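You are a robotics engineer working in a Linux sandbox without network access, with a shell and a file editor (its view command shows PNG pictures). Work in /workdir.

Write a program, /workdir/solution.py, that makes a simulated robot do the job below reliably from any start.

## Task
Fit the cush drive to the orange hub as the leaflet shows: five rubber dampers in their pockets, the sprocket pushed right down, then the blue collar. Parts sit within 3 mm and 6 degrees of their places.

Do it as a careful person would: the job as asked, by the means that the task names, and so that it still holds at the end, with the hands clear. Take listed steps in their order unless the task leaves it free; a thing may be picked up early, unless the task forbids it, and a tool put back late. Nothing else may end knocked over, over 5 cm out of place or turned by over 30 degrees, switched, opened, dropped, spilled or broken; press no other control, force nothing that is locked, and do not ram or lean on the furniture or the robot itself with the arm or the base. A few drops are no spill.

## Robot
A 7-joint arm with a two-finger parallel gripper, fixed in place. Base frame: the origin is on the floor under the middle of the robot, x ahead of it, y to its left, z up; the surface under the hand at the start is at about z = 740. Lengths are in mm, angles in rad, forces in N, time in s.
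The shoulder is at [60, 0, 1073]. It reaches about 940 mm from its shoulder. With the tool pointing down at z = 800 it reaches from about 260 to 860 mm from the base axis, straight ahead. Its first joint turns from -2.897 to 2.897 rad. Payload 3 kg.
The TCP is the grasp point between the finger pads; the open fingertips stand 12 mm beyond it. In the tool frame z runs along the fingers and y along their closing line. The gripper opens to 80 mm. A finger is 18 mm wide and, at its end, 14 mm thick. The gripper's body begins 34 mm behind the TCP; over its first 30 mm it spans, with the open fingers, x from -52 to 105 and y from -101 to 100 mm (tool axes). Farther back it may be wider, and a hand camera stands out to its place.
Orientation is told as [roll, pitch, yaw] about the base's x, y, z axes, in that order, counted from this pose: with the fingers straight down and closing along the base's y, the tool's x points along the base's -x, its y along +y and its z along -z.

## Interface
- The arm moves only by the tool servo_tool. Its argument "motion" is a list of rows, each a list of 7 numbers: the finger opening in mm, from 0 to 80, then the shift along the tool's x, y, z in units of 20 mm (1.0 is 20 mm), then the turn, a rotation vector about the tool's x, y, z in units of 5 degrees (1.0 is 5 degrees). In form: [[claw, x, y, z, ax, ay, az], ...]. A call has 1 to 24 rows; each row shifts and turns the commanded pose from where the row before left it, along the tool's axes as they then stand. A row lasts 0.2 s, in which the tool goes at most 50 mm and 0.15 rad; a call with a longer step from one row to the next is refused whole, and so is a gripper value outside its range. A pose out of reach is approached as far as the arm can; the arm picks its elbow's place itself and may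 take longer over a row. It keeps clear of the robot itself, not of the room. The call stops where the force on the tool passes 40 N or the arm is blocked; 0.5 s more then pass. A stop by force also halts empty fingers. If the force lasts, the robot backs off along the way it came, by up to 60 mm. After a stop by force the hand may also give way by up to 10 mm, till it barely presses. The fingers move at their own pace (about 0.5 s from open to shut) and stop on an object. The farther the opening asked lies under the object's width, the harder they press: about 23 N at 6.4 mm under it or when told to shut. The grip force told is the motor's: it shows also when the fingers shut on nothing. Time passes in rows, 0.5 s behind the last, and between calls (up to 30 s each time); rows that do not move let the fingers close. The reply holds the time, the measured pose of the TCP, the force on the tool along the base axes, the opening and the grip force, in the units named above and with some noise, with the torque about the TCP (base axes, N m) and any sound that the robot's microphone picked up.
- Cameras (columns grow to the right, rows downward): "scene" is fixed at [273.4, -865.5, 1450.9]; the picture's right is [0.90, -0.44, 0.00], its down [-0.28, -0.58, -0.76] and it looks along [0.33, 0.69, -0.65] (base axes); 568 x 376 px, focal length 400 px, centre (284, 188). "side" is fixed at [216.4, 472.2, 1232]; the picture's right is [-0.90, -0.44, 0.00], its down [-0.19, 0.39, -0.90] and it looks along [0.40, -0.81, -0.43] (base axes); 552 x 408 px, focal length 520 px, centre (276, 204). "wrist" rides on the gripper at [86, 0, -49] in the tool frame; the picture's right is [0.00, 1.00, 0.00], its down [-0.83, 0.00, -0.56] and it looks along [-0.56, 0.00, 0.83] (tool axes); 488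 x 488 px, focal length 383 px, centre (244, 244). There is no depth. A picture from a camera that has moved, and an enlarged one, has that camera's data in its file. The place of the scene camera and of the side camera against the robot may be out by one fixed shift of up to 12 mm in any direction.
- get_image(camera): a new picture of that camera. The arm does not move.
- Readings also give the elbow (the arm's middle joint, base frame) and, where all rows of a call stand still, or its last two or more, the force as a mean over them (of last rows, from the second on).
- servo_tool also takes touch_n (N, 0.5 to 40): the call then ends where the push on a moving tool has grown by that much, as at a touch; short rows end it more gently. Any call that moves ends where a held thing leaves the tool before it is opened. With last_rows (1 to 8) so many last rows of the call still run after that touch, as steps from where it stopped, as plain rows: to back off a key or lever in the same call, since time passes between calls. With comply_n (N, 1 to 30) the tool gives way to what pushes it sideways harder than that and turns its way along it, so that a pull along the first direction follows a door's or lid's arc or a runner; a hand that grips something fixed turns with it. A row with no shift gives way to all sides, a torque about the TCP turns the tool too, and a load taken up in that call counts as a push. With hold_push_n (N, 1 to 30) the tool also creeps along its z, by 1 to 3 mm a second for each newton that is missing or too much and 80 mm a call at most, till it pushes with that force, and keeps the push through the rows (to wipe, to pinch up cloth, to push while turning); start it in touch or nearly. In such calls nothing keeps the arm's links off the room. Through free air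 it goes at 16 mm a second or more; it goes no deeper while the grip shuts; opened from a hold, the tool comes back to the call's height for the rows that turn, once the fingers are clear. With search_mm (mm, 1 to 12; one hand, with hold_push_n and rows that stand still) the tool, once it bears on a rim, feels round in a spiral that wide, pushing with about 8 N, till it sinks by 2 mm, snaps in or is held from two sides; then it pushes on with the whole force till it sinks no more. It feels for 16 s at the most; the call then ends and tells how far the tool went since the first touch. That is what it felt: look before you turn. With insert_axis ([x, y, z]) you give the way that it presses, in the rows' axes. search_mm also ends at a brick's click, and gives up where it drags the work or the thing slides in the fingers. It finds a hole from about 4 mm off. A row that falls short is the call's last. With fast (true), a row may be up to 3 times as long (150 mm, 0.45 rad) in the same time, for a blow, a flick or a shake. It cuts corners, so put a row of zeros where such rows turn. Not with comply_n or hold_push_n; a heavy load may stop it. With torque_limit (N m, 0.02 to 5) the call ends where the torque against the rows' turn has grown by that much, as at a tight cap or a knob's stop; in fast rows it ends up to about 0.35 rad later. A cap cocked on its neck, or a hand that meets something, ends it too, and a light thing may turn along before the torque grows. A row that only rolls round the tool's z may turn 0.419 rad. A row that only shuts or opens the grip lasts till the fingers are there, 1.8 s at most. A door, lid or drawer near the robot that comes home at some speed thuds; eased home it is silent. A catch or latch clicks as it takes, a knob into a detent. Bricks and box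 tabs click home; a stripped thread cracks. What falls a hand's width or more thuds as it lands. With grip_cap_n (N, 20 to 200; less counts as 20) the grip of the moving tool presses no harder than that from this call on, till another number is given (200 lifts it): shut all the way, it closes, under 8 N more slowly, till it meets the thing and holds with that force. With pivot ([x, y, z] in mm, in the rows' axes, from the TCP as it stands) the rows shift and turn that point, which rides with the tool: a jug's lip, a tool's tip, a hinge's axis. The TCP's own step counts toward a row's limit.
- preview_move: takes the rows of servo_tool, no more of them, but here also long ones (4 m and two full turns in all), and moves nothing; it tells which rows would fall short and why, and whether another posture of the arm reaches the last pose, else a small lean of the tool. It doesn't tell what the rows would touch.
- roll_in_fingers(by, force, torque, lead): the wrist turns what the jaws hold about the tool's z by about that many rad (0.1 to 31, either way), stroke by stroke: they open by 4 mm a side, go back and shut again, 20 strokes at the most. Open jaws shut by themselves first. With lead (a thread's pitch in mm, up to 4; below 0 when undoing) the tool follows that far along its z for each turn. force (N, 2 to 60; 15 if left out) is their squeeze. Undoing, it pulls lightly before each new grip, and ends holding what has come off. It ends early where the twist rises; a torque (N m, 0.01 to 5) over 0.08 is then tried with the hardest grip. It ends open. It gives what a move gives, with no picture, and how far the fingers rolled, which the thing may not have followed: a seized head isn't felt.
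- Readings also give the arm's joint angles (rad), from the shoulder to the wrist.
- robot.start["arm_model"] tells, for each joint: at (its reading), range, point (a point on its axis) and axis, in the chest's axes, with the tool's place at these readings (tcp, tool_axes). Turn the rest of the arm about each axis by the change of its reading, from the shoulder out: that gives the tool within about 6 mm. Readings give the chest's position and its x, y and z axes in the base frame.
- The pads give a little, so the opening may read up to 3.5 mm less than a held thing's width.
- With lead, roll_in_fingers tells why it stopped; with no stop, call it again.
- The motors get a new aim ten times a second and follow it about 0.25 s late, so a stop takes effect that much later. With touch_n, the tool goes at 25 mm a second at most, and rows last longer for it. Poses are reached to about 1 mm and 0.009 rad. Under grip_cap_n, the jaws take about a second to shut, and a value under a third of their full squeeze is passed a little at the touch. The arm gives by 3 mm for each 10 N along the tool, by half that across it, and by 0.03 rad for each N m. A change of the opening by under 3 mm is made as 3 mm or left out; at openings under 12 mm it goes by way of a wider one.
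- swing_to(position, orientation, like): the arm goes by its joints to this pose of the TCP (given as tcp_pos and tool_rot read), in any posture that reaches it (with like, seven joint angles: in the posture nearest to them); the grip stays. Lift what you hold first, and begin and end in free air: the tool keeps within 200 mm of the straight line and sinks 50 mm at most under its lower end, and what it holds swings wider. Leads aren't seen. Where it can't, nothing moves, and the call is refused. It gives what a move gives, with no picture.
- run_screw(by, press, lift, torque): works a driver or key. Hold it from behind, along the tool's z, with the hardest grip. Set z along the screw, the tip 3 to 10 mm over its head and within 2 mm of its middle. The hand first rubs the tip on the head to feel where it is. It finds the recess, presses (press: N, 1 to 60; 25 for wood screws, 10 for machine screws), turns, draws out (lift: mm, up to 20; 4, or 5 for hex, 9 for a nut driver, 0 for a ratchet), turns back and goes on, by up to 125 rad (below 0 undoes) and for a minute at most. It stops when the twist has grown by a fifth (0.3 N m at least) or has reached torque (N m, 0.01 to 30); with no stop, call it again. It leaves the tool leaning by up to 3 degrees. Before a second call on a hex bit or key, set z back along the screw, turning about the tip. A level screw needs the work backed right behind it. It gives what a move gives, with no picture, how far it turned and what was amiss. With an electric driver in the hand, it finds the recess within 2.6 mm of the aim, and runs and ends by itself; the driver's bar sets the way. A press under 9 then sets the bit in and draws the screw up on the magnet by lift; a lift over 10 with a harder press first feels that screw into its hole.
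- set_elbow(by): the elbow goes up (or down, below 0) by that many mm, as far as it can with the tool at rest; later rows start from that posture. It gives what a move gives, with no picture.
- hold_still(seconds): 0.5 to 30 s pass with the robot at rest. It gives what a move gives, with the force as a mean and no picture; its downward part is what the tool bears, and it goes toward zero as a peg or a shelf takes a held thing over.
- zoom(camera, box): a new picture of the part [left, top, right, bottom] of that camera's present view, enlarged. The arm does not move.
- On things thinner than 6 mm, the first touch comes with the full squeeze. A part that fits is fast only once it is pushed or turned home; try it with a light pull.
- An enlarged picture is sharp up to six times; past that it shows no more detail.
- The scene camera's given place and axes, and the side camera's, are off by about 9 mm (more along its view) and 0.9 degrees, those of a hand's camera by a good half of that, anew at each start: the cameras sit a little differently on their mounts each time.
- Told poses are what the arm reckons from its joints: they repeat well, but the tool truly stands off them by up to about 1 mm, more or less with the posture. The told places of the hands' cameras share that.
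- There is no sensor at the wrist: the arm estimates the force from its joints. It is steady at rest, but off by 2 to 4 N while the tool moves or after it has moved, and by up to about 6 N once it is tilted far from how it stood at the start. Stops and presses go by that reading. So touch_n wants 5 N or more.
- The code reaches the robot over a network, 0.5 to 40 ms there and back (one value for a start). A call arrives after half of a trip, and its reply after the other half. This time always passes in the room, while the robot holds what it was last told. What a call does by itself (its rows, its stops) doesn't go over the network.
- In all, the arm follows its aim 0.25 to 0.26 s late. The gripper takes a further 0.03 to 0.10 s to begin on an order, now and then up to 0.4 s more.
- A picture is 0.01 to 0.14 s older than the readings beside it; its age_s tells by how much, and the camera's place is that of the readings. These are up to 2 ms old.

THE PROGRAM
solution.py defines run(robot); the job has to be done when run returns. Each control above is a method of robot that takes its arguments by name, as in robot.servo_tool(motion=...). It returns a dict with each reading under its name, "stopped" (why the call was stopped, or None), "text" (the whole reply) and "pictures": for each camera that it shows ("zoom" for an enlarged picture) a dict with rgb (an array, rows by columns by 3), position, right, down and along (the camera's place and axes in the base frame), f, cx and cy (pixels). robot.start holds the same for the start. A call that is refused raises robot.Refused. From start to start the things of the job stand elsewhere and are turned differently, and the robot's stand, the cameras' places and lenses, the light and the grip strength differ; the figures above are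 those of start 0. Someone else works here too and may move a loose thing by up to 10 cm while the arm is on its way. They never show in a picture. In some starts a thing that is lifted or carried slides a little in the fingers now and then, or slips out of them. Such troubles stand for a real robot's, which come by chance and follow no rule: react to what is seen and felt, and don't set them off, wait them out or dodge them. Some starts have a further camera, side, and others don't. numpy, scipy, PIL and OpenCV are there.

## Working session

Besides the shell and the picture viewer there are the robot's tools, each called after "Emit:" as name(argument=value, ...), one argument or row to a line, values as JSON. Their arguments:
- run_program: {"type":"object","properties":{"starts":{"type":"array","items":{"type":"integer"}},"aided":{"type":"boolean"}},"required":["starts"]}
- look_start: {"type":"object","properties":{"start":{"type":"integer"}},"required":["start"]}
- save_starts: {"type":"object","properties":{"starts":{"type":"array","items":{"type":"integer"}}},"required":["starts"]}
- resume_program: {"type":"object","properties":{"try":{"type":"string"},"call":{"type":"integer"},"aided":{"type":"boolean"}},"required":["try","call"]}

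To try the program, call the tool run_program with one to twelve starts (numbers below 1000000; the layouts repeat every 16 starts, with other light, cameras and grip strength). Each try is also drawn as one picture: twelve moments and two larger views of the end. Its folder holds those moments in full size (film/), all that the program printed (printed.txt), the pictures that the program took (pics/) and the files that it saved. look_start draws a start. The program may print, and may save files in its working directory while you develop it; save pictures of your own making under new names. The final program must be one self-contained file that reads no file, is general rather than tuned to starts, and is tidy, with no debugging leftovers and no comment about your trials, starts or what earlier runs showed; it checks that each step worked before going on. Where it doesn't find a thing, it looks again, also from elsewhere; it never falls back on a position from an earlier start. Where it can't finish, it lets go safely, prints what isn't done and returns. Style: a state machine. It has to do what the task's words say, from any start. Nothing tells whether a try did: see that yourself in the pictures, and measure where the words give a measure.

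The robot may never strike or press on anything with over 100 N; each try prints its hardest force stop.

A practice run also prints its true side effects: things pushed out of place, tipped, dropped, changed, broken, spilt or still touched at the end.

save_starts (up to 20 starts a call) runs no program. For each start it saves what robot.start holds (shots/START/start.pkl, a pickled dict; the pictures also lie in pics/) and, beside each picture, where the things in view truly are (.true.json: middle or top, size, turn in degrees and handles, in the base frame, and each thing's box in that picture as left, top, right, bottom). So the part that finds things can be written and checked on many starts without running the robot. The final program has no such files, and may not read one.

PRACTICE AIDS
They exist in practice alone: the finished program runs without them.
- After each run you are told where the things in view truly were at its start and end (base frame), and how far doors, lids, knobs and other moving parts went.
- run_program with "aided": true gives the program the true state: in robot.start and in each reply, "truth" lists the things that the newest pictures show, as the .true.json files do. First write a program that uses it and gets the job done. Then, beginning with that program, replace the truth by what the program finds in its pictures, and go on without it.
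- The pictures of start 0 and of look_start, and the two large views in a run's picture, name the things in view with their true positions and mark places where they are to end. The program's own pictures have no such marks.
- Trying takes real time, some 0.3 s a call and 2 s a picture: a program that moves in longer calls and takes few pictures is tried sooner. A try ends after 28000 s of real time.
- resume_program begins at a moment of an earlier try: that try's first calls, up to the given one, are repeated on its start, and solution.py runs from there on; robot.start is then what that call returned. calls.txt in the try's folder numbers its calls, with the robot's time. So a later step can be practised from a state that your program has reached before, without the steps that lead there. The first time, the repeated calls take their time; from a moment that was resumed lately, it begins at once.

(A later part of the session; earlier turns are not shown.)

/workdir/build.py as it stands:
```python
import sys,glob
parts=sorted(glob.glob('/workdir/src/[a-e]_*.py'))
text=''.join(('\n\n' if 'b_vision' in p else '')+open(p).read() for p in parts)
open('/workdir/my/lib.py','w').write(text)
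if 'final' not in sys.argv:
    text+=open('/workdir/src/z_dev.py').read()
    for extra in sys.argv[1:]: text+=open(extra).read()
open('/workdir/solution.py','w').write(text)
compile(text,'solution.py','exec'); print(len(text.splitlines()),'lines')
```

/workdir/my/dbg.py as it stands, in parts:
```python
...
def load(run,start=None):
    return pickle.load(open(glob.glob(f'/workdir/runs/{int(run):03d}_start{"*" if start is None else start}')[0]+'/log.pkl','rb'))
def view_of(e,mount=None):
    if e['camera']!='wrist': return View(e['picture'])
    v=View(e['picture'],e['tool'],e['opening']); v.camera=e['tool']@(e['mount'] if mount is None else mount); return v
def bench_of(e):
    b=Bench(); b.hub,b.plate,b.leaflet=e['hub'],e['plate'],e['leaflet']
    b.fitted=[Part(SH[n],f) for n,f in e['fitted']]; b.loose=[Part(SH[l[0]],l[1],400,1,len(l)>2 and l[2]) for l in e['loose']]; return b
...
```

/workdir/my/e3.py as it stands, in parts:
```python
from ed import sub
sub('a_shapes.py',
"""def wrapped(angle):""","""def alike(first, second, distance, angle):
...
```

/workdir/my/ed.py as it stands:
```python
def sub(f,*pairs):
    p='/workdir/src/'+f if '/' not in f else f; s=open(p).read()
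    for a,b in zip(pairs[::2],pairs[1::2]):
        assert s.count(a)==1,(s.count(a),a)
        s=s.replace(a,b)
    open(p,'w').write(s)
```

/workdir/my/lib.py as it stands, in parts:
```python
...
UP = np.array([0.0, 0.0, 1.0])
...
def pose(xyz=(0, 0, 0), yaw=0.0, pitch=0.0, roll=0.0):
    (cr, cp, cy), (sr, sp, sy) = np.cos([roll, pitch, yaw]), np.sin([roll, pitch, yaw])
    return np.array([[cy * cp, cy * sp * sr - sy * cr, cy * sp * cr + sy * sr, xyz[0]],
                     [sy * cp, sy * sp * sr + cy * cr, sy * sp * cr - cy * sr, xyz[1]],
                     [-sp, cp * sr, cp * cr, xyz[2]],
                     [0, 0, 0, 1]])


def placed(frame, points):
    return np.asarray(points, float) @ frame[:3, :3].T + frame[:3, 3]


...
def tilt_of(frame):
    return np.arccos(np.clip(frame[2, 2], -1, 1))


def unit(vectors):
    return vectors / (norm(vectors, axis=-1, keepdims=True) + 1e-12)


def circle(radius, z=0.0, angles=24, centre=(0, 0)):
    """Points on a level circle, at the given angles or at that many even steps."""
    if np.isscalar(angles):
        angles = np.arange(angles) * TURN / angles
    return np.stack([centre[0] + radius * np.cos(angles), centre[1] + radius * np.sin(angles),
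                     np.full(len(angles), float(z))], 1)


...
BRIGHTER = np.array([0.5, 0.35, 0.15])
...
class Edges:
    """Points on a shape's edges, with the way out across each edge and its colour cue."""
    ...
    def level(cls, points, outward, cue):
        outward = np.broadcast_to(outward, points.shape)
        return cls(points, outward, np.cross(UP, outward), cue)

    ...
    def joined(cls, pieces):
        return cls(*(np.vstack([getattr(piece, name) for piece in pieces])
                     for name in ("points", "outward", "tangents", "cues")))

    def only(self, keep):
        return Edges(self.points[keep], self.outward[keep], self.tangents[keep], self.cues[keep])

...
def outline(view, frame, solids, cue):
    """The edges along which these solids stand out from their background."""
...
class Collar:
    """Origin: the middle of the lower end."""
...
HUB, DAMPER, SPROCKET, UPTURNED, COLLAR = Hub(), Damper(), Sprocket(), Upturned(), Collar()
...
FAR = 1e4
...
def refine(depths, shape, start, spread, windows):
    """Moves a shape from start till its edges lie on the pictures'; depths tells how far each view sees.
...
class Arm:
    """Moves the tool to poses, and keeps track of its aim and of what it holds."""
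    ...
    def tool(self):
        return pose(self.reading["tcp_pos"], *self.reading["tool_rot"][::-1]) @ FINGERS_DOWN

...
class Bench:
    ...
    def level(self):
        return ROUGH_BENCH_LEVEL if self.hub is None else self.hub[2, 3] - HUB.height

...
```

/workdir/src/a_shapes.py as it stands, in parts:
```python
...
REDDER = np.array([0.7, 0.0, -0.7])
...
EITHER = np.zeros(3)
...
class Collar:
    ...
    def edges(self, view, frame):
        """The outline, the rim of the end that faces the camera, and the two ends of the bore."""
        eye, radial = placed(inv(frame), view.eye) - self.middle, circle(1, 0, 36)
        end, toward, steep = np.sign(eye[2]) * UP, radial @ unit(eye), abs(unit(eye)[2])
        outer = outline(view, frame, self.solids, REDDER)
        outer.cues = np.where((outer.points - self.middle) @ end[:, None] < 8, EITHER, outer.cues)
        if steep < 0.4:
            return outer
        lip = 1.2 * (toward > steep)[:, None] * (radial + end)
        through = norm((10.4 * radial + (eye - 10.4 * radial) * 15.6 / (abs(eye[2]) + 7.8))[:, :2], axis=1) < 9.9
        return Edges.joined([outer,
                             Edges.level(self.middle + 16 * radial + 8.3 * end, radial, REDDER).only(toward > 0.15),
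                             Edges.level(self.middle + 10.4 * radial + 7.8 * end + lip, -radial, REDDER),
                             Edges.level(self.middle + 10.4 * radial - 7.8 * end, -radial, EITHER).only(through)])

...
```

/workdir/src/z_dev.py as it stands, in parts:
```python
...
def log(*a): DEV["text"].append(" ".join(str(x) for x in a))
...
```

```bash
cd /workdir && cat src/e_job.py; cat src/z_dev.py
```

```text
# ----------------------------------------------------------------------- job

ORDER = (DAMPER, SPROCKET, COLLAR)
STATE_LIMIT = 600
# Yaw past the hub's azimuth, distance, lean and sideways offset of the views that calibrate the camera.
CALIBRATION_VIEWS = ((0.0, 240, 0.0, 0), (-1.3, 250, -0.2, 60), (0.3, 280, -0.35, -60),
                     (1.5, 230, 0.17, 40), (2.9, 250, -0.15, -40))
# Yaws past its azimuth from which a fallen part is looked at, and the leans tried at each.
EXAMINING_YAWS = (-1.6, -0.3, 1.0, 2.2, 3.3)
EXAMINING_LEANS = (0.1, -0.1, -0.3, -0.5, 0.3, 0.5)
# Where a part is tried about its seat, in turn, if it does not go in: x, y and yaw.
FEEL_OFFSETS = ((0, 0, 0), (0, 0, 0), (-1.2, 0, 0), (1.2, 0, 0), (0, 1.2, 0.02), (0, -1.2, -0.02))


class Job:
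    """The state machine: each state is a method that returns the next state."""

    def __init__(self, robot):
        self.arm, self.bench = Arm(robot), Bench()
        self.plan = self.hold = self.seat = self.guess = None
        self.lookouts, self.old_guesses, self.push_ends = [], [], []
        self.tries = Counter()

    def run(self):
        state = self.find_hub
        for _ in range(STATE_LIMIT):
            try:
                state = state()
            except Dropped:
                state = self.after_drop
            except (Blocked, self.arm.robot.Refused):
                state = self.back_off
            if state is None:
                return
        self.give_up()

    # -- helpers

    @property
    def shape(self):
        """The kind of part whose turn it is."""
        return next((shape for shape in ORDER if self.bench.missing(shape)), None)

    def tried(self, what, limit):
        """Counts a try at something for the part in turn; tells whether that is over the limit."""
        self.tries[what] += 1
        return self.tries[what] > limit

    def way_to(self, target):
        if self.hold is None:
            return self.bench.route(self.arm.station, target, hand_skin(80), 40)
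        skin = np.vstack([hand_skin(self.plan.grip.opening), placed(self.hold, part_skin(self.shape))])
        return self.bench.route(self.arm.station, target, skin, 30)

    def travel(self, way):
        if way is None or not self.arm.follow(way):
            raise Blocked
        self.arm.raise_elbow()

    def look_from(self, *tools):
        """A picture from the first of these poses that the arm can get to, or None."""
        for tool in tools:
            way = self.way_to(tool)
            if way is not None:
                self.travel(way)
                return self.arm.look()
        return None

    def overview(self, azimuth):
        return hand_pose(around_shoulder(azimuth, 420, self.bench.level + 380), azimuth)

    def views_of(self, spot, yaw, distance, leans):
        """Poses to look at a spot from; the later ones, less turned and farther off, are for spots far out."""
        choices = itertools.product((1, 0.7, 0.4), (0, 80), leans)
        tools = [self.arm.viewpoint(spot, azimuth_of(spot) + share * yaw, distance + more, lean)
                 for share, more, lean in choices]
        return [tool for tool in tools if effort(tool) < 12]

    def plan_search(self, near):
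        """Lists where to look: at that place, over the whole bench, then all round the hub."""
        centre = np.append(self.bench.hub[:2, 3], self.bench.level)
        spots = [np.append(near[:2], centre[2]), *(centre + circle(170, 0, 6))]
        close = [self.views_of(spot, 0, 360, (-0.4, -0.2, 0, 0.2)) for spot in spots]
        wide = [[self.overview(azimuth_of(centre) + turn)] for turn in (0, -0.45, 0.45, 0.9, -0.9)]
        self.lookouts, self.old_guesses = close[:1] + wide + close[1:], []

    def measure_hold(self):
        """Finds how the part sits between the fingers; gives the picture if it shows that."""
        view, shape = self.arm.look(), self.shape
        clear = view.clear(bodies_of(part for part in self.bench.fitted + self.bench.loose if part.shape is shape))
        fit = fit_held(view, shape, self.plan.grip, self.hold, clear)
        if fit.support < 0.62:
            return None
        self.hold = inv(view.tool) @ fit.frame
        return view

    def let_go(self):
        self.hold = None
        self.arm.set_claw(self.plan.grip.opening)

    def carry_aside(self):
        """Brings the held part over the open bench; gives the rest that it will take there."""
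        arm, opening = self.arm, self.plan.grip.opening
        rest = best_rest(self.shape, self.hold, opening) or Rest(0, -arm.tool[2, :3], 1)
        tool = self.bench.spot_aside(arm.station, self.shape, self.hold, opening, rest)
        self.travel(None if tool is None else self.way_to(raised(tool, 30)))
        return rest

    def put_down(self):
        """Lowers the held part till it touches, and lets go; gives its pose."""
        arm = self.arm
        lowest = placed(arm.aim @ self.hold, part_skin(self.shape))[:, 2].min()
        arm.line(raised(arm.aim, self.bench.level - 5 - lowest), 4, touch_n=6)
        frame = arm.tool @ self.hold
        self.let_go()
        arm.rise(50)
        return frame

    # -- states

    def find_hub(self):
        top = ROUGH_BENCH_LEVEL + HUB.height
        hints = [azimuth_of(spot) for view in self.arm.fixed_views()
                 for spot in wheel_spots(view, HUB, top) if radius_of(spot) < 900]
        here = self.arm.station[0]
        for azimuth in hints[:2] + sorted(np.arange(-2.0, 2.1, 0.5), key=lambda a: abs(a - here)):
            view = self.look_from(self.overview(azimuth))
            for spot in wheel_spots(view, HUB, top) if view else []:
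                fit = fit_wheel(view, HUB, spot)
                if fit.support > 0.5 and fit.visible > 0.7:
                    self.bench.hub = fit.frame
                    self.bench.surveys = [view]
                    return self.survey
        return self.give_up

    def survey(self):
        bench = self.bench
        for turn in (-0.45, 0.45):
            view = self.look_from(self.overview(azimuth_of(bench.hub[:3, 3]) + turn))
            bench.surveys += [view] if view else []
        bench.plate = find_plate(bench.surveys, bench.hub, bench.level)
        bench.leaflet = find_leaflet(bench.surveys, bench.hub, bench.level)
        return self.calibrate

    def calibrate(self):
        """Views of the hub from all round give its place and the hand camera's true mount."""
        bench, arm = self.bench, self.arm
        centre, views, fits = bench.hub[:3, 3], [], []
        for yaw, distance, lean, side in CALIBRATION_VIEWS:
            yaw += azimuth_of(centre) + 0.2 * self.tries["calibrate"]
            view = self.look_from(arm.viewpoint(centre, yaw, distance, lean, side))
            fit = fit_wheel(view, HUB, centre) if view else Fit(None)
            if fit.support > 0.5:
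                views.append(view)
                fits.append(fit)
        hub, mount, error = calibrate(views, fits) if len(views) > 3 else (None, None, np.inf)
        if error > 0.7 + 0.3 * self.tries["calibrate"]:
            return self.give_up if self.tried("calibrate", 3) else self.calibrate
        bench.hub, arm.mount = hub, mount
        for view in bench.surveys + views:
            view.camera = view.tool @ mount
        bench.plate = find_plate(bench.surveys, hub, bench.level)
        bench.leaflet = find_leaflet(bench.surveys + views, hub, bench.level)
        for view in bench.surveys + views:
            bench.note(view)
        self.plan_search(centre)
        return self.choose

    def choose(self):
        bench = self.bench
        if self.shape is None:
            return self.finish
        if self.arm.wound_up and not self.tried("unwind", 2):
            return self.unwind
        if bench.unseen(self.shape) and self.lookouts:
            return self.search
        self.plan = bench.plan(self.shape, self.arm.station)
        if self.plan:
            return self.approach
        if self.tried("search", 2):
            return self.give_up
        bench.loose = [part for part in bench.loose if part.shape is not self.shape]
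        self.plan_search(bench.hub[:3, 3])
        return self.search

    def unwind(self):
        self.travel(self.way_to(self.overview(azimuth_of(self.bench.hub[:3, 3]))))
        self.arm.unwind()
        return self.choose

    def search(self):
        """Looks from the next place for parts that are not accounted for."""
        bench = self.bench
        self.arm.claw = 80
        view = self.look_from(*self.lookouts[0])
        if view:
            bench.note(view)
            for guess in bench.strays(view, self.shape) if bench.unseen(self.shape) else []:
                if all(old.shape is not guess.shape or norm((guess.middle - old.middle)[:2]) > 60
                       for old in self.old_guesses):
                    self.guess = guess
                    self.old_guesses.append(guess)
                    return self.turn_over if guess.shape is UPTURNED else self.examine
        del self.lookouts[0]
        return self.choose

    def turn_over(self):
        """Rolls an upturned sprocket over its rim, so that it tips back onto its vanes."""
        arm, spot, grip = self.arm, self.guess.middle, UPTURNED.grip
        view = self.look_from(*self.views_of(spot, 0, 320, (-0.5, -0.3, -0.1, 0.1)))
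        fit = fit_wheel(view, UPTURNED, spot, tilt=0.05) if view else Fit(None)
        roll = self.bench.roll(arm.station, fit.frame) if fit.support > 0.55 else None
        if roll is None or self.tried("turn over", 4):
            return self.choose
        route, tools = roll
        arm.claw = grip.opening
        self.travel(route)
        if arm.line(tools[0], 4, touch_n=8) and arm.take_hold(grip.width):
            arm.follow(tools[1:])
        arm.set_claw(grip.opening)
        arm.move(arm.aim @ pose((0, 0, -HOVER)), 3)
        self.plan_search(arm.aim[:3, 3])
        arm.rise(100)
        return self.choose

    def examine(self):
        """Looks at a fallen part from several sides, to find how it lies."""
        bench, shape, spot = self.bench, self.shape, self.guess.middle
        self.arm.claw, distance = 80, 330 if shape is SPROCKET else 250
        views = [self.look_from(*self.views_of(spot, yaw, distance, EXAMINING_LEANS)) for yaw in EXAMINING_YAWS]
        views = [view for view in views if view]
        frame = fit_fallen(views, self.guess, bench.level, bench.bodies(), bench.look_alikes(shape)) if views else None
        if frame is None:
            return self.choose
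        self.seat = next((seat for seat in bench.free_seats(shape) if alike(frame, seat, 14, 0.35)), None)
        if self.seat is not None and not self.tried("push in", 2):
            return self.press
        bench.loose.append(Part(shape, frame, examined=True))
        return self.choose

    def approach(self):
        """Hovers over the part and looks again, since it may have been moved."""
        bench, arm = self.bench, self.arm
        if self.tried("approach", 40):
            return self.give_up
        arm.claw = self.plan.grip.opening
        self.travel(self.way_to(self.plan.backed(HOVER)))
        known, spot = len(bench.loose), self.plan.part.middle
        found = bench.note(arm.look())
        plan = bench.plan(self.shape, arm.station)
        if plan is None or (len(bench.loose) < known and bench.unseen(self.shape)):
            self.plan_search(spot)
            return self.choose
        self.plan, part = plan, plan.part
        if not alike(arm.aim, plan.backed(HOVER), 20, 0.3):
            return self.approach
        if part.examined or (part in found and part.seen_from < 230 and part.support > 0.75):
            self.tries["unclear"] = 0
            return self.grasp
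        if not self.tried("unclear", 1):
            return self.approach
        bench.loose.remove(part)
        self.guess = part
        return self.examine

    def grasp(self):
        bench, arm, plan = self.bench, self.arm, self.plan
        arm.claw = plan.grip.opening
        arm.move(plan.backed(HOVER - 10))
        arm.move(plan.backed(35))
        held = arm.line(plan.tool, 4, touch_n=8) and arm.take_hold(plan.grip.width)
        bench.loose.remove(plan.part)
        self.plan_search(plan.part.middle)
        if not held:
            bench.failed_grips.append(plan.tool)
            self.let_go()
            arm.move(plan.backed(HOVER))
            bench.note(arm.look())
            return self.choose
        self.hold = inv(arm.tool) @ plan.tool @ plan.hold
        arm.move(plan.backed(40), 12)
        self.measure_hold()
        return self.carry if plan.direct else self.set_aside

    def set_aside(self):
        """Puts the part down on the open bench, where it can be taken with a better grip."""
        bench, shape = self.bench, self.shape
        if self.tried("set aside", 12):
            return self.give_up
        rest, before = self.carry_aside(), self.hold
        if self.measure_hold() and not alike(before, self.hold, 10, 0.2):
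            return self.set_aside
        part = Part(shape, self.put_down())
        bench.detour_cost += DETOUR_COST
        self.plan_search(part.middle)
        if rest.regrips:
            self.guess = part
            return self.examine
        bench.loose.append(Part(shape, pose(np.append(part.middle[:2], bench.level), heading(part.frame[:3, 0]))))
        return self.choose

    def carry(self):
        """Brings the part over its seat, and lines it up by a picture that shows it with the hub."""
        bench, shape, before = self.bench, self.shape, self.hold
        self.seat = bench.best_seat(self.arm.station, shape, self.hold, self.plan.grip.opening)[1]
        way = None
        if self.seat is not None and self.plan.direct and not self.tried("carry", 9):
            way = self.way_to(raised(self.seat, bench.gate_over(self.seat)) @ inv(self.hold))
        if way is None:
            self.tries["carry"] = 0
            return self.set_aside
        self.travel(way)
        view = self.measure_hold()
        if view is None:
            return self.set_aside
        if not alike(before, self.hold, 3, 0.08):
            return self.carry
        clear = view.clear(bodies_of([Part(shape, view.tool @ self.hold), *bench.fitted]), 5)
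        fit = refine({view: FAR * clear}, HUB, bench.hub, (0.5, 0.5, 0.1, 1e-4, 1e-4, 0.002), (4, 2, 2))
        if fit.support > 0.5:
            self.seat = fit.frame @ inv(bench.hub) @ self.seat
        return self.insert

    def insert(self):
        """Lowers the part as far as the fingers have room, and lets go once it is well in."""
        arm, shape = self.arm, self.shape
        x, y, yaw = FEEL_OFFSETS[self.tries["insert"] % len(FEEL_OFFSETS)]
        if self.tried("insert", 20):
            return self.give_up
        fitting, seated = shape.fitting, self.seat @ pose((x, y, 0), yaw) @ inv(self.hold)
        skin = hand_skin(self.plan.grip.opening)
        lowest = next((up for up in np.arange(0, fitting.release, 0.5)
                       if self.bench.clearance([raised(seated, up)], skin) > 1), fitting.release - 1)
        arm.move(raised(seated, self.bench.gate_over(self.seat) - 4))
        arm.move(raised(seated, fitting.mouth + 6), 15)
        arm.line(raised(seated, lowest), 3, touch_n=fitting.touch)
        if arm.tool[2, 3] - seated[2, 3] > fitting.release:
            arm.move(raised(seated, self.bench.gate_over(self.seat)), 12)
            return self.carry
        top = placed(arm.tool @ self.hold, part_skin(shape))[:, 2].max()
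        self.let_go()
        arm.rise(max(5, top + 5 - placed(arm.tool, skin)[:, 2].min()), 10)
        return self.press

    def press(self):
        """Pushes the part home with the fingertips; where they stop tells whether it is seated."""
        arm, shape = self.arm, self.shape
        spot, tips = placed(self.seat, shape.fitting.push_point), fingertips(shape.fitting.push_opening)
        tool = hand_pose(spot, heading(-self.seat[:3, 0] if shape is DAMPER else -arm.aim[:3, 0]), shape.lean)
        tool = tool @ pose((0, 0, PAD_MIDDLE[2] - FINGERTIP))
        tool = raised(tool, spot[2] - placed(tool, tips)[:, 2].min())
        if norm((arm.aim - tool)[:3, 3]) > 50:
            self.travel(self.way_to(raised(tool, 30)))
        arm.set_claw(shape.fitting.push_opening)
        arm.move(raised(tool, max(15, placed(arm.aim, tips)[:, 2].min() - spot[2])))
        home, tolerance = (np.median(self.push_ends), 1.8) if self.push_ends else (0.0, 2.5)
        for force in (20, 28):
            met = not arm.line(raised(tool, -6), 3, touch_n=7)
            end = (arm.push(force, -UP, 2.4) if met else arm.tool)[2, 3] - tool[2, 3]
            if end < home + tolerance:
                break
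        arm.move(raised(tool, max(end, 0) + 20), 10)
        arm.claw = 80
        arm.move(raised(tool, GATE + 10))
        if abs(end - home) > tolerance:
            self.guess = Part(shape, raised(self.seat, end - home))
            return self.examine
        self.push_ends.append(end)
        return self.inspect

    def inspect(self):
        """A look at the hub confirms that the part stayed in its seat."""
        bench, view, part = self.bench, self.arm.look(), Part(self.shape, self.seat)
        if not colour_share(view, part, view.clear()) < 0.2:
            bench.fitted.append(part)
            bench.failed_grips, bench.detour_cost = [], DETOUR_COST
            self.tries.clear()
        bench.note(view)
        self.plan_search(part.middle)
        return self.choose

    def after_drop(self):
        self.plan_search(self.arm.tool[:3, 3])
        self.hold = None
        self.arm.rise(25)
        self.arm.claw = 80
        self.arm.rise(35)
        return self.choose

    def back_off(self):
        if self.tried("back off", 6):
            return self.give_up
        self.arm.line(raised(self.arm.aim, 50))
        if self.hold is not None:
            return self.carry
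        if self.plan:
            self.bench.failed_grips.append(self.plan.tool)
        return self.find_hub if self.arm.mount is CAMERA_MOUNT else self.choose

    def finish(self):
        self.arm.line(raised(self.arm.aim, 60))
        print("The cush drive is fitted.")

    def give_up(self):
        for step in (self.carry_aside, self.put_down):
            with suppress(Blocked, Dropped, self.arm.robot.Refused):
                if self.arm.held_width:
                    step()
        self.arm.held_width = None
        self.arm.line(raised(self.arm.aim, 60))
        left = [f"{self.bench.missing(shape)} x {shape.name}" for shape in ORDER if self.bench.missing(shape)]
        print("Not fitted:", ", ".join(left))


def run(robot):
    Job(robot).run()


# ================================================================ development recorder
import pickle, time, traceback, functools, builtins
np.set_printoptions(precision=1, suppress=True, linewidth=200)
UPTURNED.name = "upturned"
DEV = {"log": [], "n": 0, "truth": None, "job": None, "text": [], "notes": []}
def log(*a): DEV["text"].append(" ".join(str(x) for x in a))
def note(*a): log("!!", *a); DEV["notes"].append(" ".join(str(x) for x in a))

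def _mid(fr, shape): return placed(fr, shape.middle if shape is not SPROCKET else (0, 0, 28))
def _desc(fr, shape=None):
    p = fr[:3, 3] if shape is None else _mid(fr, shape)
    return "%s y%.1f t%.1f" % (p, np.degrees(heading(fr[:3, 0])), np.degrees(tilt_of(fr)))

def _truth(fr, shape):
    th = [t for t in (DEV["truth"] or []) if shape.name in t["name"]]
    if not th: return ""
    b = min(th, key=lambda t: norm(np.array(t["centre"]) - _mid(fr, shape)))
    return " | true %s y%s t%s" % (b["centre"], b["yaw"], b["tilt"])

class Spy:
    def __init__(self, robot):
        self._r = robot; self.start = robot.start; self.Refused = robot.Refused
    def __getattr__(self, name):
        f = getattr(self._r, name)
        def g(**k):
            if name == "servo_tool" and "tamper" in DEV: k = DEV["tamper"](self, k)
            r = f(**k); DEV["n"] += 1
            if "truth" in r and name == "get_image": DEV["truth"] = r["truth"] if isinstance(r["truth"], list) else None
            if name == "servo_tool":
                opts = {a: b for a, b in k.items() if a != "motion"}
                snd = [l for l in r["text"].split("\n") if "sound" in l or "heard" in l]
                if opts or r["stopped"] or snd or DEV.get("verbose"):
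                    log("      #%d t%.0f %drows %s -> %s F%s o%.1f g%.0f %s %s" % (DEV["n"], r["t"], len(k["motion"]), {a: b for a, b in opts.items() if a != "insert_axis"}, r["tcp_pos"], r["contact_force"], r["opening"], r["gripper_force"], "touch" if "as much as" in (r["stopped"] or "") else (r["stopped"] or "")[:200], snd or ""))
            if name == "get_image":
                job = DEV["job"]
                DEV["log"].append(dict(n=DEV["n"], state=DEV.get("state"), camera=k["camera"], picture=r["pictures"][k["camera"]], tool=job.arm.tool, opening=job.arm.opening, truth=DEV["truth"], mount=job.arm.mount, hold=job.hold, hub=job.bench.hub, guess=job.guess and (job.guess.shape.name, job.guess.frame),
                    fitted=[(p.shape.name, p.frame) for p in job.bench.fitted], loose=[(p.shape.name, p.frame, p.examined) for p in job.bench.loose], leaflet=job.bench.leaflet, plate=job.bench.plate, grip=job.plan and (job.plan.part.shape.name, job.plan.part.shape.grips.index(job.plan.grip))))
            return r
        return g

def _state(name):
    f = getattr(Job, name)
    @functools.wraps(f)
    def g(self):
        last = DEV.get("state"); DEV["state"] = name; t = time.process_time()
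        r = self.arm.reading
        if name != "choose": log("[%s] #%d t%.0f j3=%.2f j5=%.2f j6=%.2f j7=%.2f o%.1f" % (name, DEV["n"], r["t"], *np.array(r["joint angles"])[[2, 4, 5, 6]], r["opening"]))
        if name in ("after_drop", "back_off", "give_up"): note("%s@%s#%d" % (name, last, DEV["n"]), self.shape and self.shape.name, "z%.0f" % r["tcp_pos"][2], "hub%.0f" % (norm(np.array(r["tcp_pos"][:2]) - self.bench.hub[:2, 3]) if self.bench.hub is not None else -1))
        DEV["counts"][name] += 1
        out = f(self)
        if name == "calibrate" or (name == "search" and not self.bench.unseen(self.shape)):
            log("   hub", _desc(self.bench.hub), "mount", twist_between(CAMERA_MOUNT, self.arm.mount) * [1, 1, 1, 1e3, 1e3, 1e3], "leaflet", None if self.bench.leaflet is None else _desc(self.bench.leaflet))
            for p in self.bench.loose: log("     ", p.shape.name, _desc(p.frame, p.shape), "from %.0f sup%.2f" % (p.seen_from, p.support))
        if name in ("choose", "approach") and self.plan and self.shape and out.__name__ in ("approach", "grasp", "examine"):
            p = self.plan; s = station_of(p.tool)
            log("   plan", p.part.shape.name, _desc(p.part.frame, p.part.shape) + (_truth(p.part.frame, p.part.shape) if name == "approach" else ""), "sup%.2f" % p.part.support, "grip", p.part.shape.grips.index(p.grip), "direct" if p.direct else "aside", "r%.0f yaw%.2f lean%.0f roll%.0f eff%.1f" % (s[1], s[3], -np.degrees(s[4]), np.degrees(s[5]), effort(p.tool)), "cpu%.1f" % (time.process_time() - t))
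        if name == "press": log("   ends", np.array(self.push_ends))
        if name == "grasp" and out.__name__ == "choose": note("missed#%d" % DEV["n"], self.shape.name)
        if name == "insert" and out.__name__ == "carry": note("noinsert#%d" % DEV["n"], self.shape.name)
        if name == "press" and out.__name__ != "inspect": note("notseated#%d" % DEV["n"], self.shape.name)
        if name == "carry" and out.__name__ == "set_aside": note("carry->aside#%d" % DEV["n"], self.shape.name)
        return out
    setattr(Job, name, g)

for _n in [n for n in vars(Job) if n in "find_hub survey calibrate choose search examine approach grasp set_aside carry insert press inspect take_out after_drop back_off finish give_up turn_over unwind".split()]: _state(_n)

def _wrap(name, after):
    f = globals()[name]
    def g(*a, **k):
        out = f(*a, **k); after(out, *a, **k); return out
    globals()[name] = g

def _held(o, view, shape, grip, hold, *a):
    d = twist_between(hold, inv(view.tool) @ o.frame) * [1, 1, 1, 57.3, 57.3, 57.3]
    log("   held sup%.2f vis%.2f" % (o.support, o.visible), _desc(o.frame, shape) + _truth(o.frame, shape), "d", d)
    if o.support < 0.72 or norm(d[:3]) > 2.5 or norm(d[3:]) > 3: note("held#%d %s sup%.2f d%.0fmm %.0fdeg" % (DEV["n"], shape.name[0], o.support, norm(d[:3]), norm(d[3:])))
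_wrap("fit_held", _held)
_wrap("fit_fallen", lambda o, views, guess, *a: note("fallen#%d %s %dv" % (DEV["n"], guess.shape.name[0], len(views)), "none at %s" % guess.middle.round() if o is None else _desc(o, guess.shape) + _truth(o, guess.shape)))
_wrap("calibrate", lambda o, *a: (note if o[2] > 0.45 or abs(o[0][2, 3] - 824) > 1 else log)("calibration error %.2f z%.1f" % (o[2], o[0][2, 3])))
_wrap("colour_share", lambda o, view, part, *a: DEV.get("state") == "inspect" and part.frame[2, 3] > 790 and (note if not o > 0.35 else log)("   share %.2f" % o))
_wrap("refine", lambda o, d, shape, start, *a: DEV.get("state") == "carry" and shape is HUB and o.support and log("   hub refit sup%.2f vis%.2f" % (o.support, o.visible), twist_between(start, o.frame) * [1, 1, 1, 57.3, 57.3, 57.3]))

def run(robot):
    spy = Spy(robot); job = DEV["job"] = Job(spy); DEV["n"] = 0; DEV["counts"] = Counter()
    for k in ("log", "text", "notes"): DEV[k].clear()
    t = time.time()
    try:
        DEV.get("main", Job.run)(job)
    except Exception:
        print(traceback.format_exc()[-700:])
    finally:
        print("; ".join(DEV["notes"])[:900])
        print({k: DEV["counts"][k] for k in ("search", "examine", "set_aside", "turn_over", "unwind") if DEV["counts"][k]}, "real %.0f" % (time.time() - t))
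        open("log.txt", "w").write("\n".join(DEV["text"]) + "\n")
        pickle.dump(DEV["log"], open("log.pkl", "wb"))
```

```bash
cd /workdir && cat my/t_held.py && cat my/ed.py && OMP_NUM_THREADS=1 timeout 550 python3 my/t_held.py collar 23 2>&1 | tail -60
```

```text
from dbg import *
import glob
name=sys.argv[1]; minrun=int(sys.argv[2])
rows=[]
for d in sorted(glob.glob('/workdir/runs/*_start*')):
    if int(d.split('/')[-1][:3])<minrun: continue
    try: L=pickle.load(open(d+'/log.pkl','rb'))
    except Exception: continue
    for e in L:
        if e.get('hold') is not None and e.get('grip') and e['grip'][0]==name and e['camera']=='wrist':
            shape=SH[name]; b=bench_of(e); v=view_of(e)
            clear=v.clear(bodies_of(p for p in b.fitted+b.loose if p.shape is shape))
            f=fit_held(v,shape,shape.grips[e['grip'][1]],e['hold'],clear)
            dd=twist_between(e['hold'],inv(v.tool)@f.frame)*[1,1,1,57.3,57.3,57.3]
            th=[t for t in (e['truth'] or []) if name in t['name']]
            mid=placed(f.frame,shape.middle if shape is not SPROCKET else (0,0,28))
            err=min((mid-np.array(t['centre']) for t in th),key=norm) if th else np.zeros(3)
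            rows.append((f.support,norm(err)))
            if len(sys.argv)>3 or f.support<0.8 or norm(err)>1.8: print(d[14:],e['n'],e['state'],'sup%.2f vis%.2f'%(f.support,f.visible),np.round(dd,1),np.round(err,1))
r=np.array(rows); print(len(r),'support',np.percentile(r[:,0],[5,25,50]),'err',np.percentile(r[:,1],[50,90,100]))
def sub(f,*pairs):
    p='/workdir/src/'+f if '/' not in f else f; s=open(p).read()
    for a,b in zip(pairs[::2],pairs[1::2]):
        assert s.count(a)==1,(s.count(a),a)
        s=s.replace(a,b)
    open(p,'w').write(s)
023_start101 373 carry sup0.75 vis0.56 [ 0.1 -0.  -0.   0.3 -0.2 -0. ] [ 0.  -0.1 -0.8]
023_start106 260 carry sup0.65 vis0.62 [-2.6  0.1  2.2  0.1  1.   0.3] [-2.7  2.3 -3.2]
023_start106 267 carry sup0.63 vis0.60 [-0.3  0.   0.1  0.   0.1  0. ] [-4.   2.7 -1.6]
023_start106 274 carry sup0.68 vis0.60 [ 0.2 -0.  -0.6 -0.1 -1.5  0. ] [-4.1  2.8 -1.2]
023_start106 281 carry sup0.59 vis0.60 [ 0.1 -0.1 -0.2 -0.  -0.5  0.3] [-3.7  2.5 -1.8]
023_start106 288 carry sup0.73 vis0.58 [ 0.5  0.2 -0.8  0.6 -1.6 -0.7] [-4.9  2.5 -1.2]
023_start106 295 carry sup0.73 vis0.57 [ 0.9  0.2 -1.3  0.4 -2.8 -0.8] [-4.7  3.3 -0.8]
023_start106 302 carry sup0.65 vis0.58 [ 0.6  0.1 -1.1  0.6 -2.4 -0.6] [-4.7  2.7 -0.9]
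023_start106 309 carry sup0.73 vis0.59 [ 1.   0.1 -1.4  0.4 -2.7 -0.6] [-4.8  2.9 -0.9]
023_start106 317 set_aside sup0.73 vis0.60 [ 0.   0.1 -0.5  0.3 -1.2 -0.5] [1.2 0.8 4.9]
024_start110 244 carry sup0.63 vis0.43 [-0.2  0.   0.1 -0.3  0.1  0. ] [0.2 0.2 0.8]
024_start117 236 carry sup0.74 vis0.60 [ 0. -0.  0. -0. -0.  0.] [1.  0.3 0.2]
60 support [0.65 0.87 0.93] err [1.04 5.08 5.82]
```

```bash
cd /workdir && cp src/a_shapes.py my/a_shapes.bak && cat > my/p.py <<'EOF'
from ed import sub
sub('a_shapes.py',
'8.3 * end, radial, REDDER)','8.3 * end, radial, EITHER)',
'7.8 * end + lip, -radial, REDDER)','7.8 * end + lip, -radial, EITHER)')
EOF
(cd my && python3 p.py) && python3 build.py && OMP_NUM_THREADS=1 timeout 550 python3 my/t_held.py collar 23 2>&1 | tail -30; OMP_NUM_THREADS=1 timeout 300 python3 my/t_find.py collar 23 2>&1 | tail -15
```

```text
1918 lines
023_start106 260 carry sup0.76 vis0.62 [-2.   0.   1.8  0.   0.6  0. ] [-2.9  2.5 -2.6]
023_start106 267 carry sup0.64 vis0.58 [ 0.7  0.3 -0.7  0.5 -1.3 -1.2] [-4.5  2.9 -0.5]
023_start106 274 carry sup0.65 vis0.57 [ 1.8 -0.1 -1.9  0.6 -3.   0.1] [-4.8  3.2  0.6]
023_start106 281 carry sup0.66 vis0.59 [ 0.7  0.2 -0.8 -0.2 -1.3 -0.7] [-4.1  2.5 -1.2]
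023_start106 288 carry sup0.67 vis0.60 [ 0.5 -0.1 -0.5 -0.1 -1.   0.3] [-4.7  2.5 -1.2]
023_start106 295 carry sup0.65 vis0.59 [ 0.9  0.2 -1.1  0.5 -2.  -0.8] [-4.6  3.2 -0.8]
023_start106 302 carry sup0.69 vis0.57 [ 1.3  0.1 -1.5  0.5 -2.7 -0.8] [-4.9  2.8 -0.2]
023_start106 309 carry sup0.73 vis0.58 [ 1.6  0.1 -1.8  0.4 -3.  -0.7] [-5.   3.  -0.2]
023_start106 317 set_aside sup0.64 vis0.56 [ 2.6 -0.1 -2.  -3.3  2.3  0.3] [-1.5  0.3  6.6]
024_start114 230 carry sup0.69 vis0.43 [-0.1  0.1  0.2 -0.4  0.3 -0. ] [ 0.5 -0.4  0.2]
60 support [0.65 0.86 0.91] err [1.09 5.42 6.74]
023_start98 
023_start99 
024_start108 
024_start109 
024_start110 
024_start111  miss#96@485 FALSE#297[736. -45. 750.]
024_start112 
024_start113 
024_start114 
024_start115 
024_start116  miss#109@538
024_start117 
024_start118 
024_start119  miss#140@545 miss#143@545 miss#163@546
Counter({'hit': 125, 'miss': 11, 'false': 1})
```

```bash
cd /workdir && cat > my/t1.py <<'EOF'
from dbg import *
import glob
import lib
cases=[]
for d in sorted(glob.glob('/workdir/runs/*_start*')):
    if int(d.split('/')[-1][:3])<12: continue
    try: L=pickle.load(open(d+'/log.pkl','rb'))
    except Exception: continue
    for e in L:
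        if e.get('hold') is not None and e.get('grip') and e['grip'][0]=='collar' and e['camera']=='wrist':
            if tilt_of(e['tool']@e['hold'])<0.1: cases.append((d[14:],e))
print(len(cases))
def make(c1,c2,c3):
    def edges(self, view, frame):
        eye, radial = placed(inv(frame), view.eye) - self.middle, circle(1, 0, 36)
        end, toward, steep = np.sign(eye[2]) * UP, radial @ unit(eye), abs(unit(eye)[2])
        outer = outline(view, frame, self.solids, REDDER)
        outer.cues = np.where((outer.points - self.middle) @ end[:, None] < 8, EITHER, outer.cues)
        if steep < 0.4:
            return outer
        lip = 1.2 * (toward > steep)[:, None] * (radial + end)
        through = norm((10.4 * radial + (eye - 10.4 * radial) * 15.6 / (abs(eye[2]) + 7.8))[:, :2], axis=1) < 9.9
        return Edges.joined([outer,
                             Edges.level(self.middle + 16 * radial + 8.3 * end, radial, c1).only(toward > 0.15),
                             Edges.level(self.middle + 10.4 * radial + 7.8 * end + lip, -radial, c2),
                             Edges.level(self.middle + 10.4 * radial - 7.8 * end, -radial, c3).only(through)])
    return edges
for nm,c in (('RR',(REDDER,REDDER,EITHER)),('EE',(EITHER,EITHER,EITHER)),('ER',(EITHER,REDDER,EITHER)),('DD',(-BRIGHTER,-BRIGHTER,EITHER))):
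    lib.Collar.edges=make(*c); out=[]
    for name,e in cases[::2]:
        shape=COLLAR; b=bench_of(e); v=view_of(e); hold=e['hold']
        clear=v.clear(); depths={v:FAR*clear}
        spread, windows = (3, 3, 3, 0.1, 0.1, 1e-4), (12, 6, 3, 2, 2)
        right=max((refine(depths,shape,v.tool@hold,spread,windows[s:]) for s in (0,2)),key=lambda f:f.support)
        wrong=0
        for x,z,sw in itertools.product((-4,4),(0,6),(-0.6,0.6)):
            f=refine(depths,shape,v.tool@pose((x,0,z),pitch=sw)@hold,spread,windows)
            if tilt_of(f.frame)>0.25: wrong=max(wrong,f.support)
        out.append((right.support,wrong,np.degrees(tilt_of(right.frame))))
    o=np.array(out)
    print(nm,'right',np.percentile(o[:,0],[0,5,25,50]).round(2),'wrong',np.percentile(o[:,1],[50,95,100]).round(2),'margin',np.percentile(o[:,0]-o[:,1],[0,5,25,50]).round(2),'tilt',np.percentile(o[:,2],[50,95,100]).round(1),flush=True)
EOF
OMP_NUM_THREADS=1 timeout 570 python3 my/t1.py
```

```text
99
RR right [0.63 0.66 0.91 0.93] wrong [0.36 0.58 0.94] margin [-0.28  0.26  0.42  0.55] tilt [0.4 1.1 1.5]
EE right [0.24 0.66 0.87 0.92] wrong [0.39 0.58 0.95] margin [-0.29  0.22  0.4   0.51] tilt [0.4 1.3 2.3]
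ER right [0.52 0.66 0.88 0.91] wrong [0.36 0.57 0.93] margin [-0.24  0.26  0.4   0.52] tilt [0.5 1.2 4.2]
DD right [0.24 0.54 0.8  0.89] wrong [0.36 0.55 0.6 ] margin [-0.21  0.11  0.39  0.51] tilt [ 0.4  2.5 13.9]
```

```bash
cd /workdir && cp my/a_shapes.bak src/a_shapes.py && cat my/drop.py my/seed.py my/restore.py my/go.py; ls runs; grep -l "\[unwind\]" runs/*/log.txt; grep -ho "j3=[-0-9.]*" runs/02[34]*/log.txt | sed 's/j3=//' | sort -n | sed -n '1p;$p'
```

```text
# ---- forced drops for practice
DROP = dict(done=Counter(), rng=None)
DROP_LIMIT = {"damper": 1, "sprocket": 1, "collar": 2}
def _tamper(spy, k):
    job = DEV["job"]
    if DROP["rng"] is None or DEV["n"] < 3:
        DROP["rng"] = np.random.default_rng(int(abs(spy.start["tcp_pos"][0] * 10 + spy.start["tcp_pos"][1] * 1000)) + SEED); DROP["done"] = Counter()
    rng = DROP["rng"]
    if DEV["state"] != "carry" or not job.arm.held_width or len(k["motion"]) < 3: return k
    key = (job.shape.name, len(job.bench.fitted))
    if DROP["done"][key] >= DROP_LIMIT[job.shape.name] or rng.random() > CHANCE[job.shape.name]: return k
    DROP["done"][key] += 1
    rows = [list(r) for r in k["motion"]]
    at = min(int(rng.integers(1, len(rows))), 17)
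    out = rows[:at + 2]
    for r in out[at:]: r[0] = min(80, job.arm.opening + 14)
    out += [[min(80, job.arm.opening + 14)] + [0] * 6] + [[0] * 7] * 4
    log("   FORCED DROP row", at, "of", len(rows))
    return dict(k, motion=out)
DEV["tamper"] = _tamper
SEED = 1; CHANCE = {"damper": 0.35, "sprocket": 1, "collar": 1}


def restore(job, path, n):
    L = pickle.load(open(path + "/log.pkl", "rb")); e = [x for x in L if x["n"] <= n][-1]
    SH = {s.name: s for s in ORDER}; b = job.bench
    b.hub, b.plate, b.leaflet, job.arm.mount = e["hub"], e["plate"], e["leaflet"], e["mount"]
    b.fitted = [Part(SH[k], f) for k, f in e["fitted"]]
    b.loose = [Part(SH[l[0]], l[1], 400, 1, l[2]) for l in e["loose"]]
    for x in L:
        if x["state"] in ("find_hub", "survey") and x["camera"] == "wrist":
            v = View(x["picture"], x["tool"], x["opening"]); v.camera = v.tool @ e["mount"]; b.surveys.append(v)
    job.push_ends = [-0.3] if b.fitted else []
    job.arm.robot.start = dict(job.arm.robot.start, **{"joint angles": [0.1, -0.48, 0.02, 2.45, 0.01, 1.2, 0.15]})
def resumed(path, n, first):
    def main(job):
        restore(job, path, n); job.plan_search(job.arm.tool[:3, 3]); job.find_hub = getattr(job, first); job.run()
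    DEV["main"] = main

def _auto(job):
    import glob, re
    t = job.arm.robot.start["t"]
    if t < 1: return Job.run(job)
    for f in sorted(glob.glob("/workdir/runs/*/log.txt")):
        for state, n, tt, j3, j7 in re.findall(r"\[(\w+)\] #(\d+) t(\d+) j3=(\S+) j5=\S+ j6=\S+ j7=(\S+)", open(f).read()):
            ja = job.arm.robot.start["joint angles"]
            if abs(int(tt) - t) < 2.5 and abs(float(j3) - ja[2]) < 0.012 and abs(float(j7) - ja[6]) < 0.012 and int(n) > 0:
                log("resumed from", f, n, state)
                restore(job, f[:-8], int(n)); job.plan_search(job.arm.tool[:3, 3]); job.find_hub = getattr(job, state if state == "after_drop" else "choose")
                return job.run()
    print("no match", t)
DEV["main"] = _auto
002_start1
003_start0
004_start0
005_start0
006_start0
007_start0
008_start0
009_start0
010_start0
011_start1
011_start2
011_start3
011_start4
012_start10
012_start11
012_start12
012_start5
012_start6
012_start7
012_start8
012_start9
013_start10
013_start11
013_start12
013_start13
013_start14
013_start15
013_start8
014_start1
014_start2
014_start3
014_start4
015_start3
016_start3
017_start16
017_start17
017_start18
017_start19
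017_start20
017_start21
018_start16
019_start17
020_start19
021_start20
022_start21
023_start100
023_start101
023_start102
023_start103
023_start104
023_start105
023_start106
023_start107
023_start96
023_start97
023_start98
023_start99
024_start108
024_start109
024_start110
024_start111
024_start112
024_start113
024_start114
024_start115
024_start116
024_start117
024_start118
024_start119
-1.18
1.15
```

```bash
cd /workdir && cat > my/seed.py <<'EOF'
SEED = 7; CHANCE = {"damper": 0.2, "sprocket": 0.5, "collar": 1}
Arm.wound_up = property(lambda self: abs(self.reading["joint angles"][2]) > 0.7)
EOF
python3 build.py my/drop.py my/seed.py
```

```text
1942 lines
```

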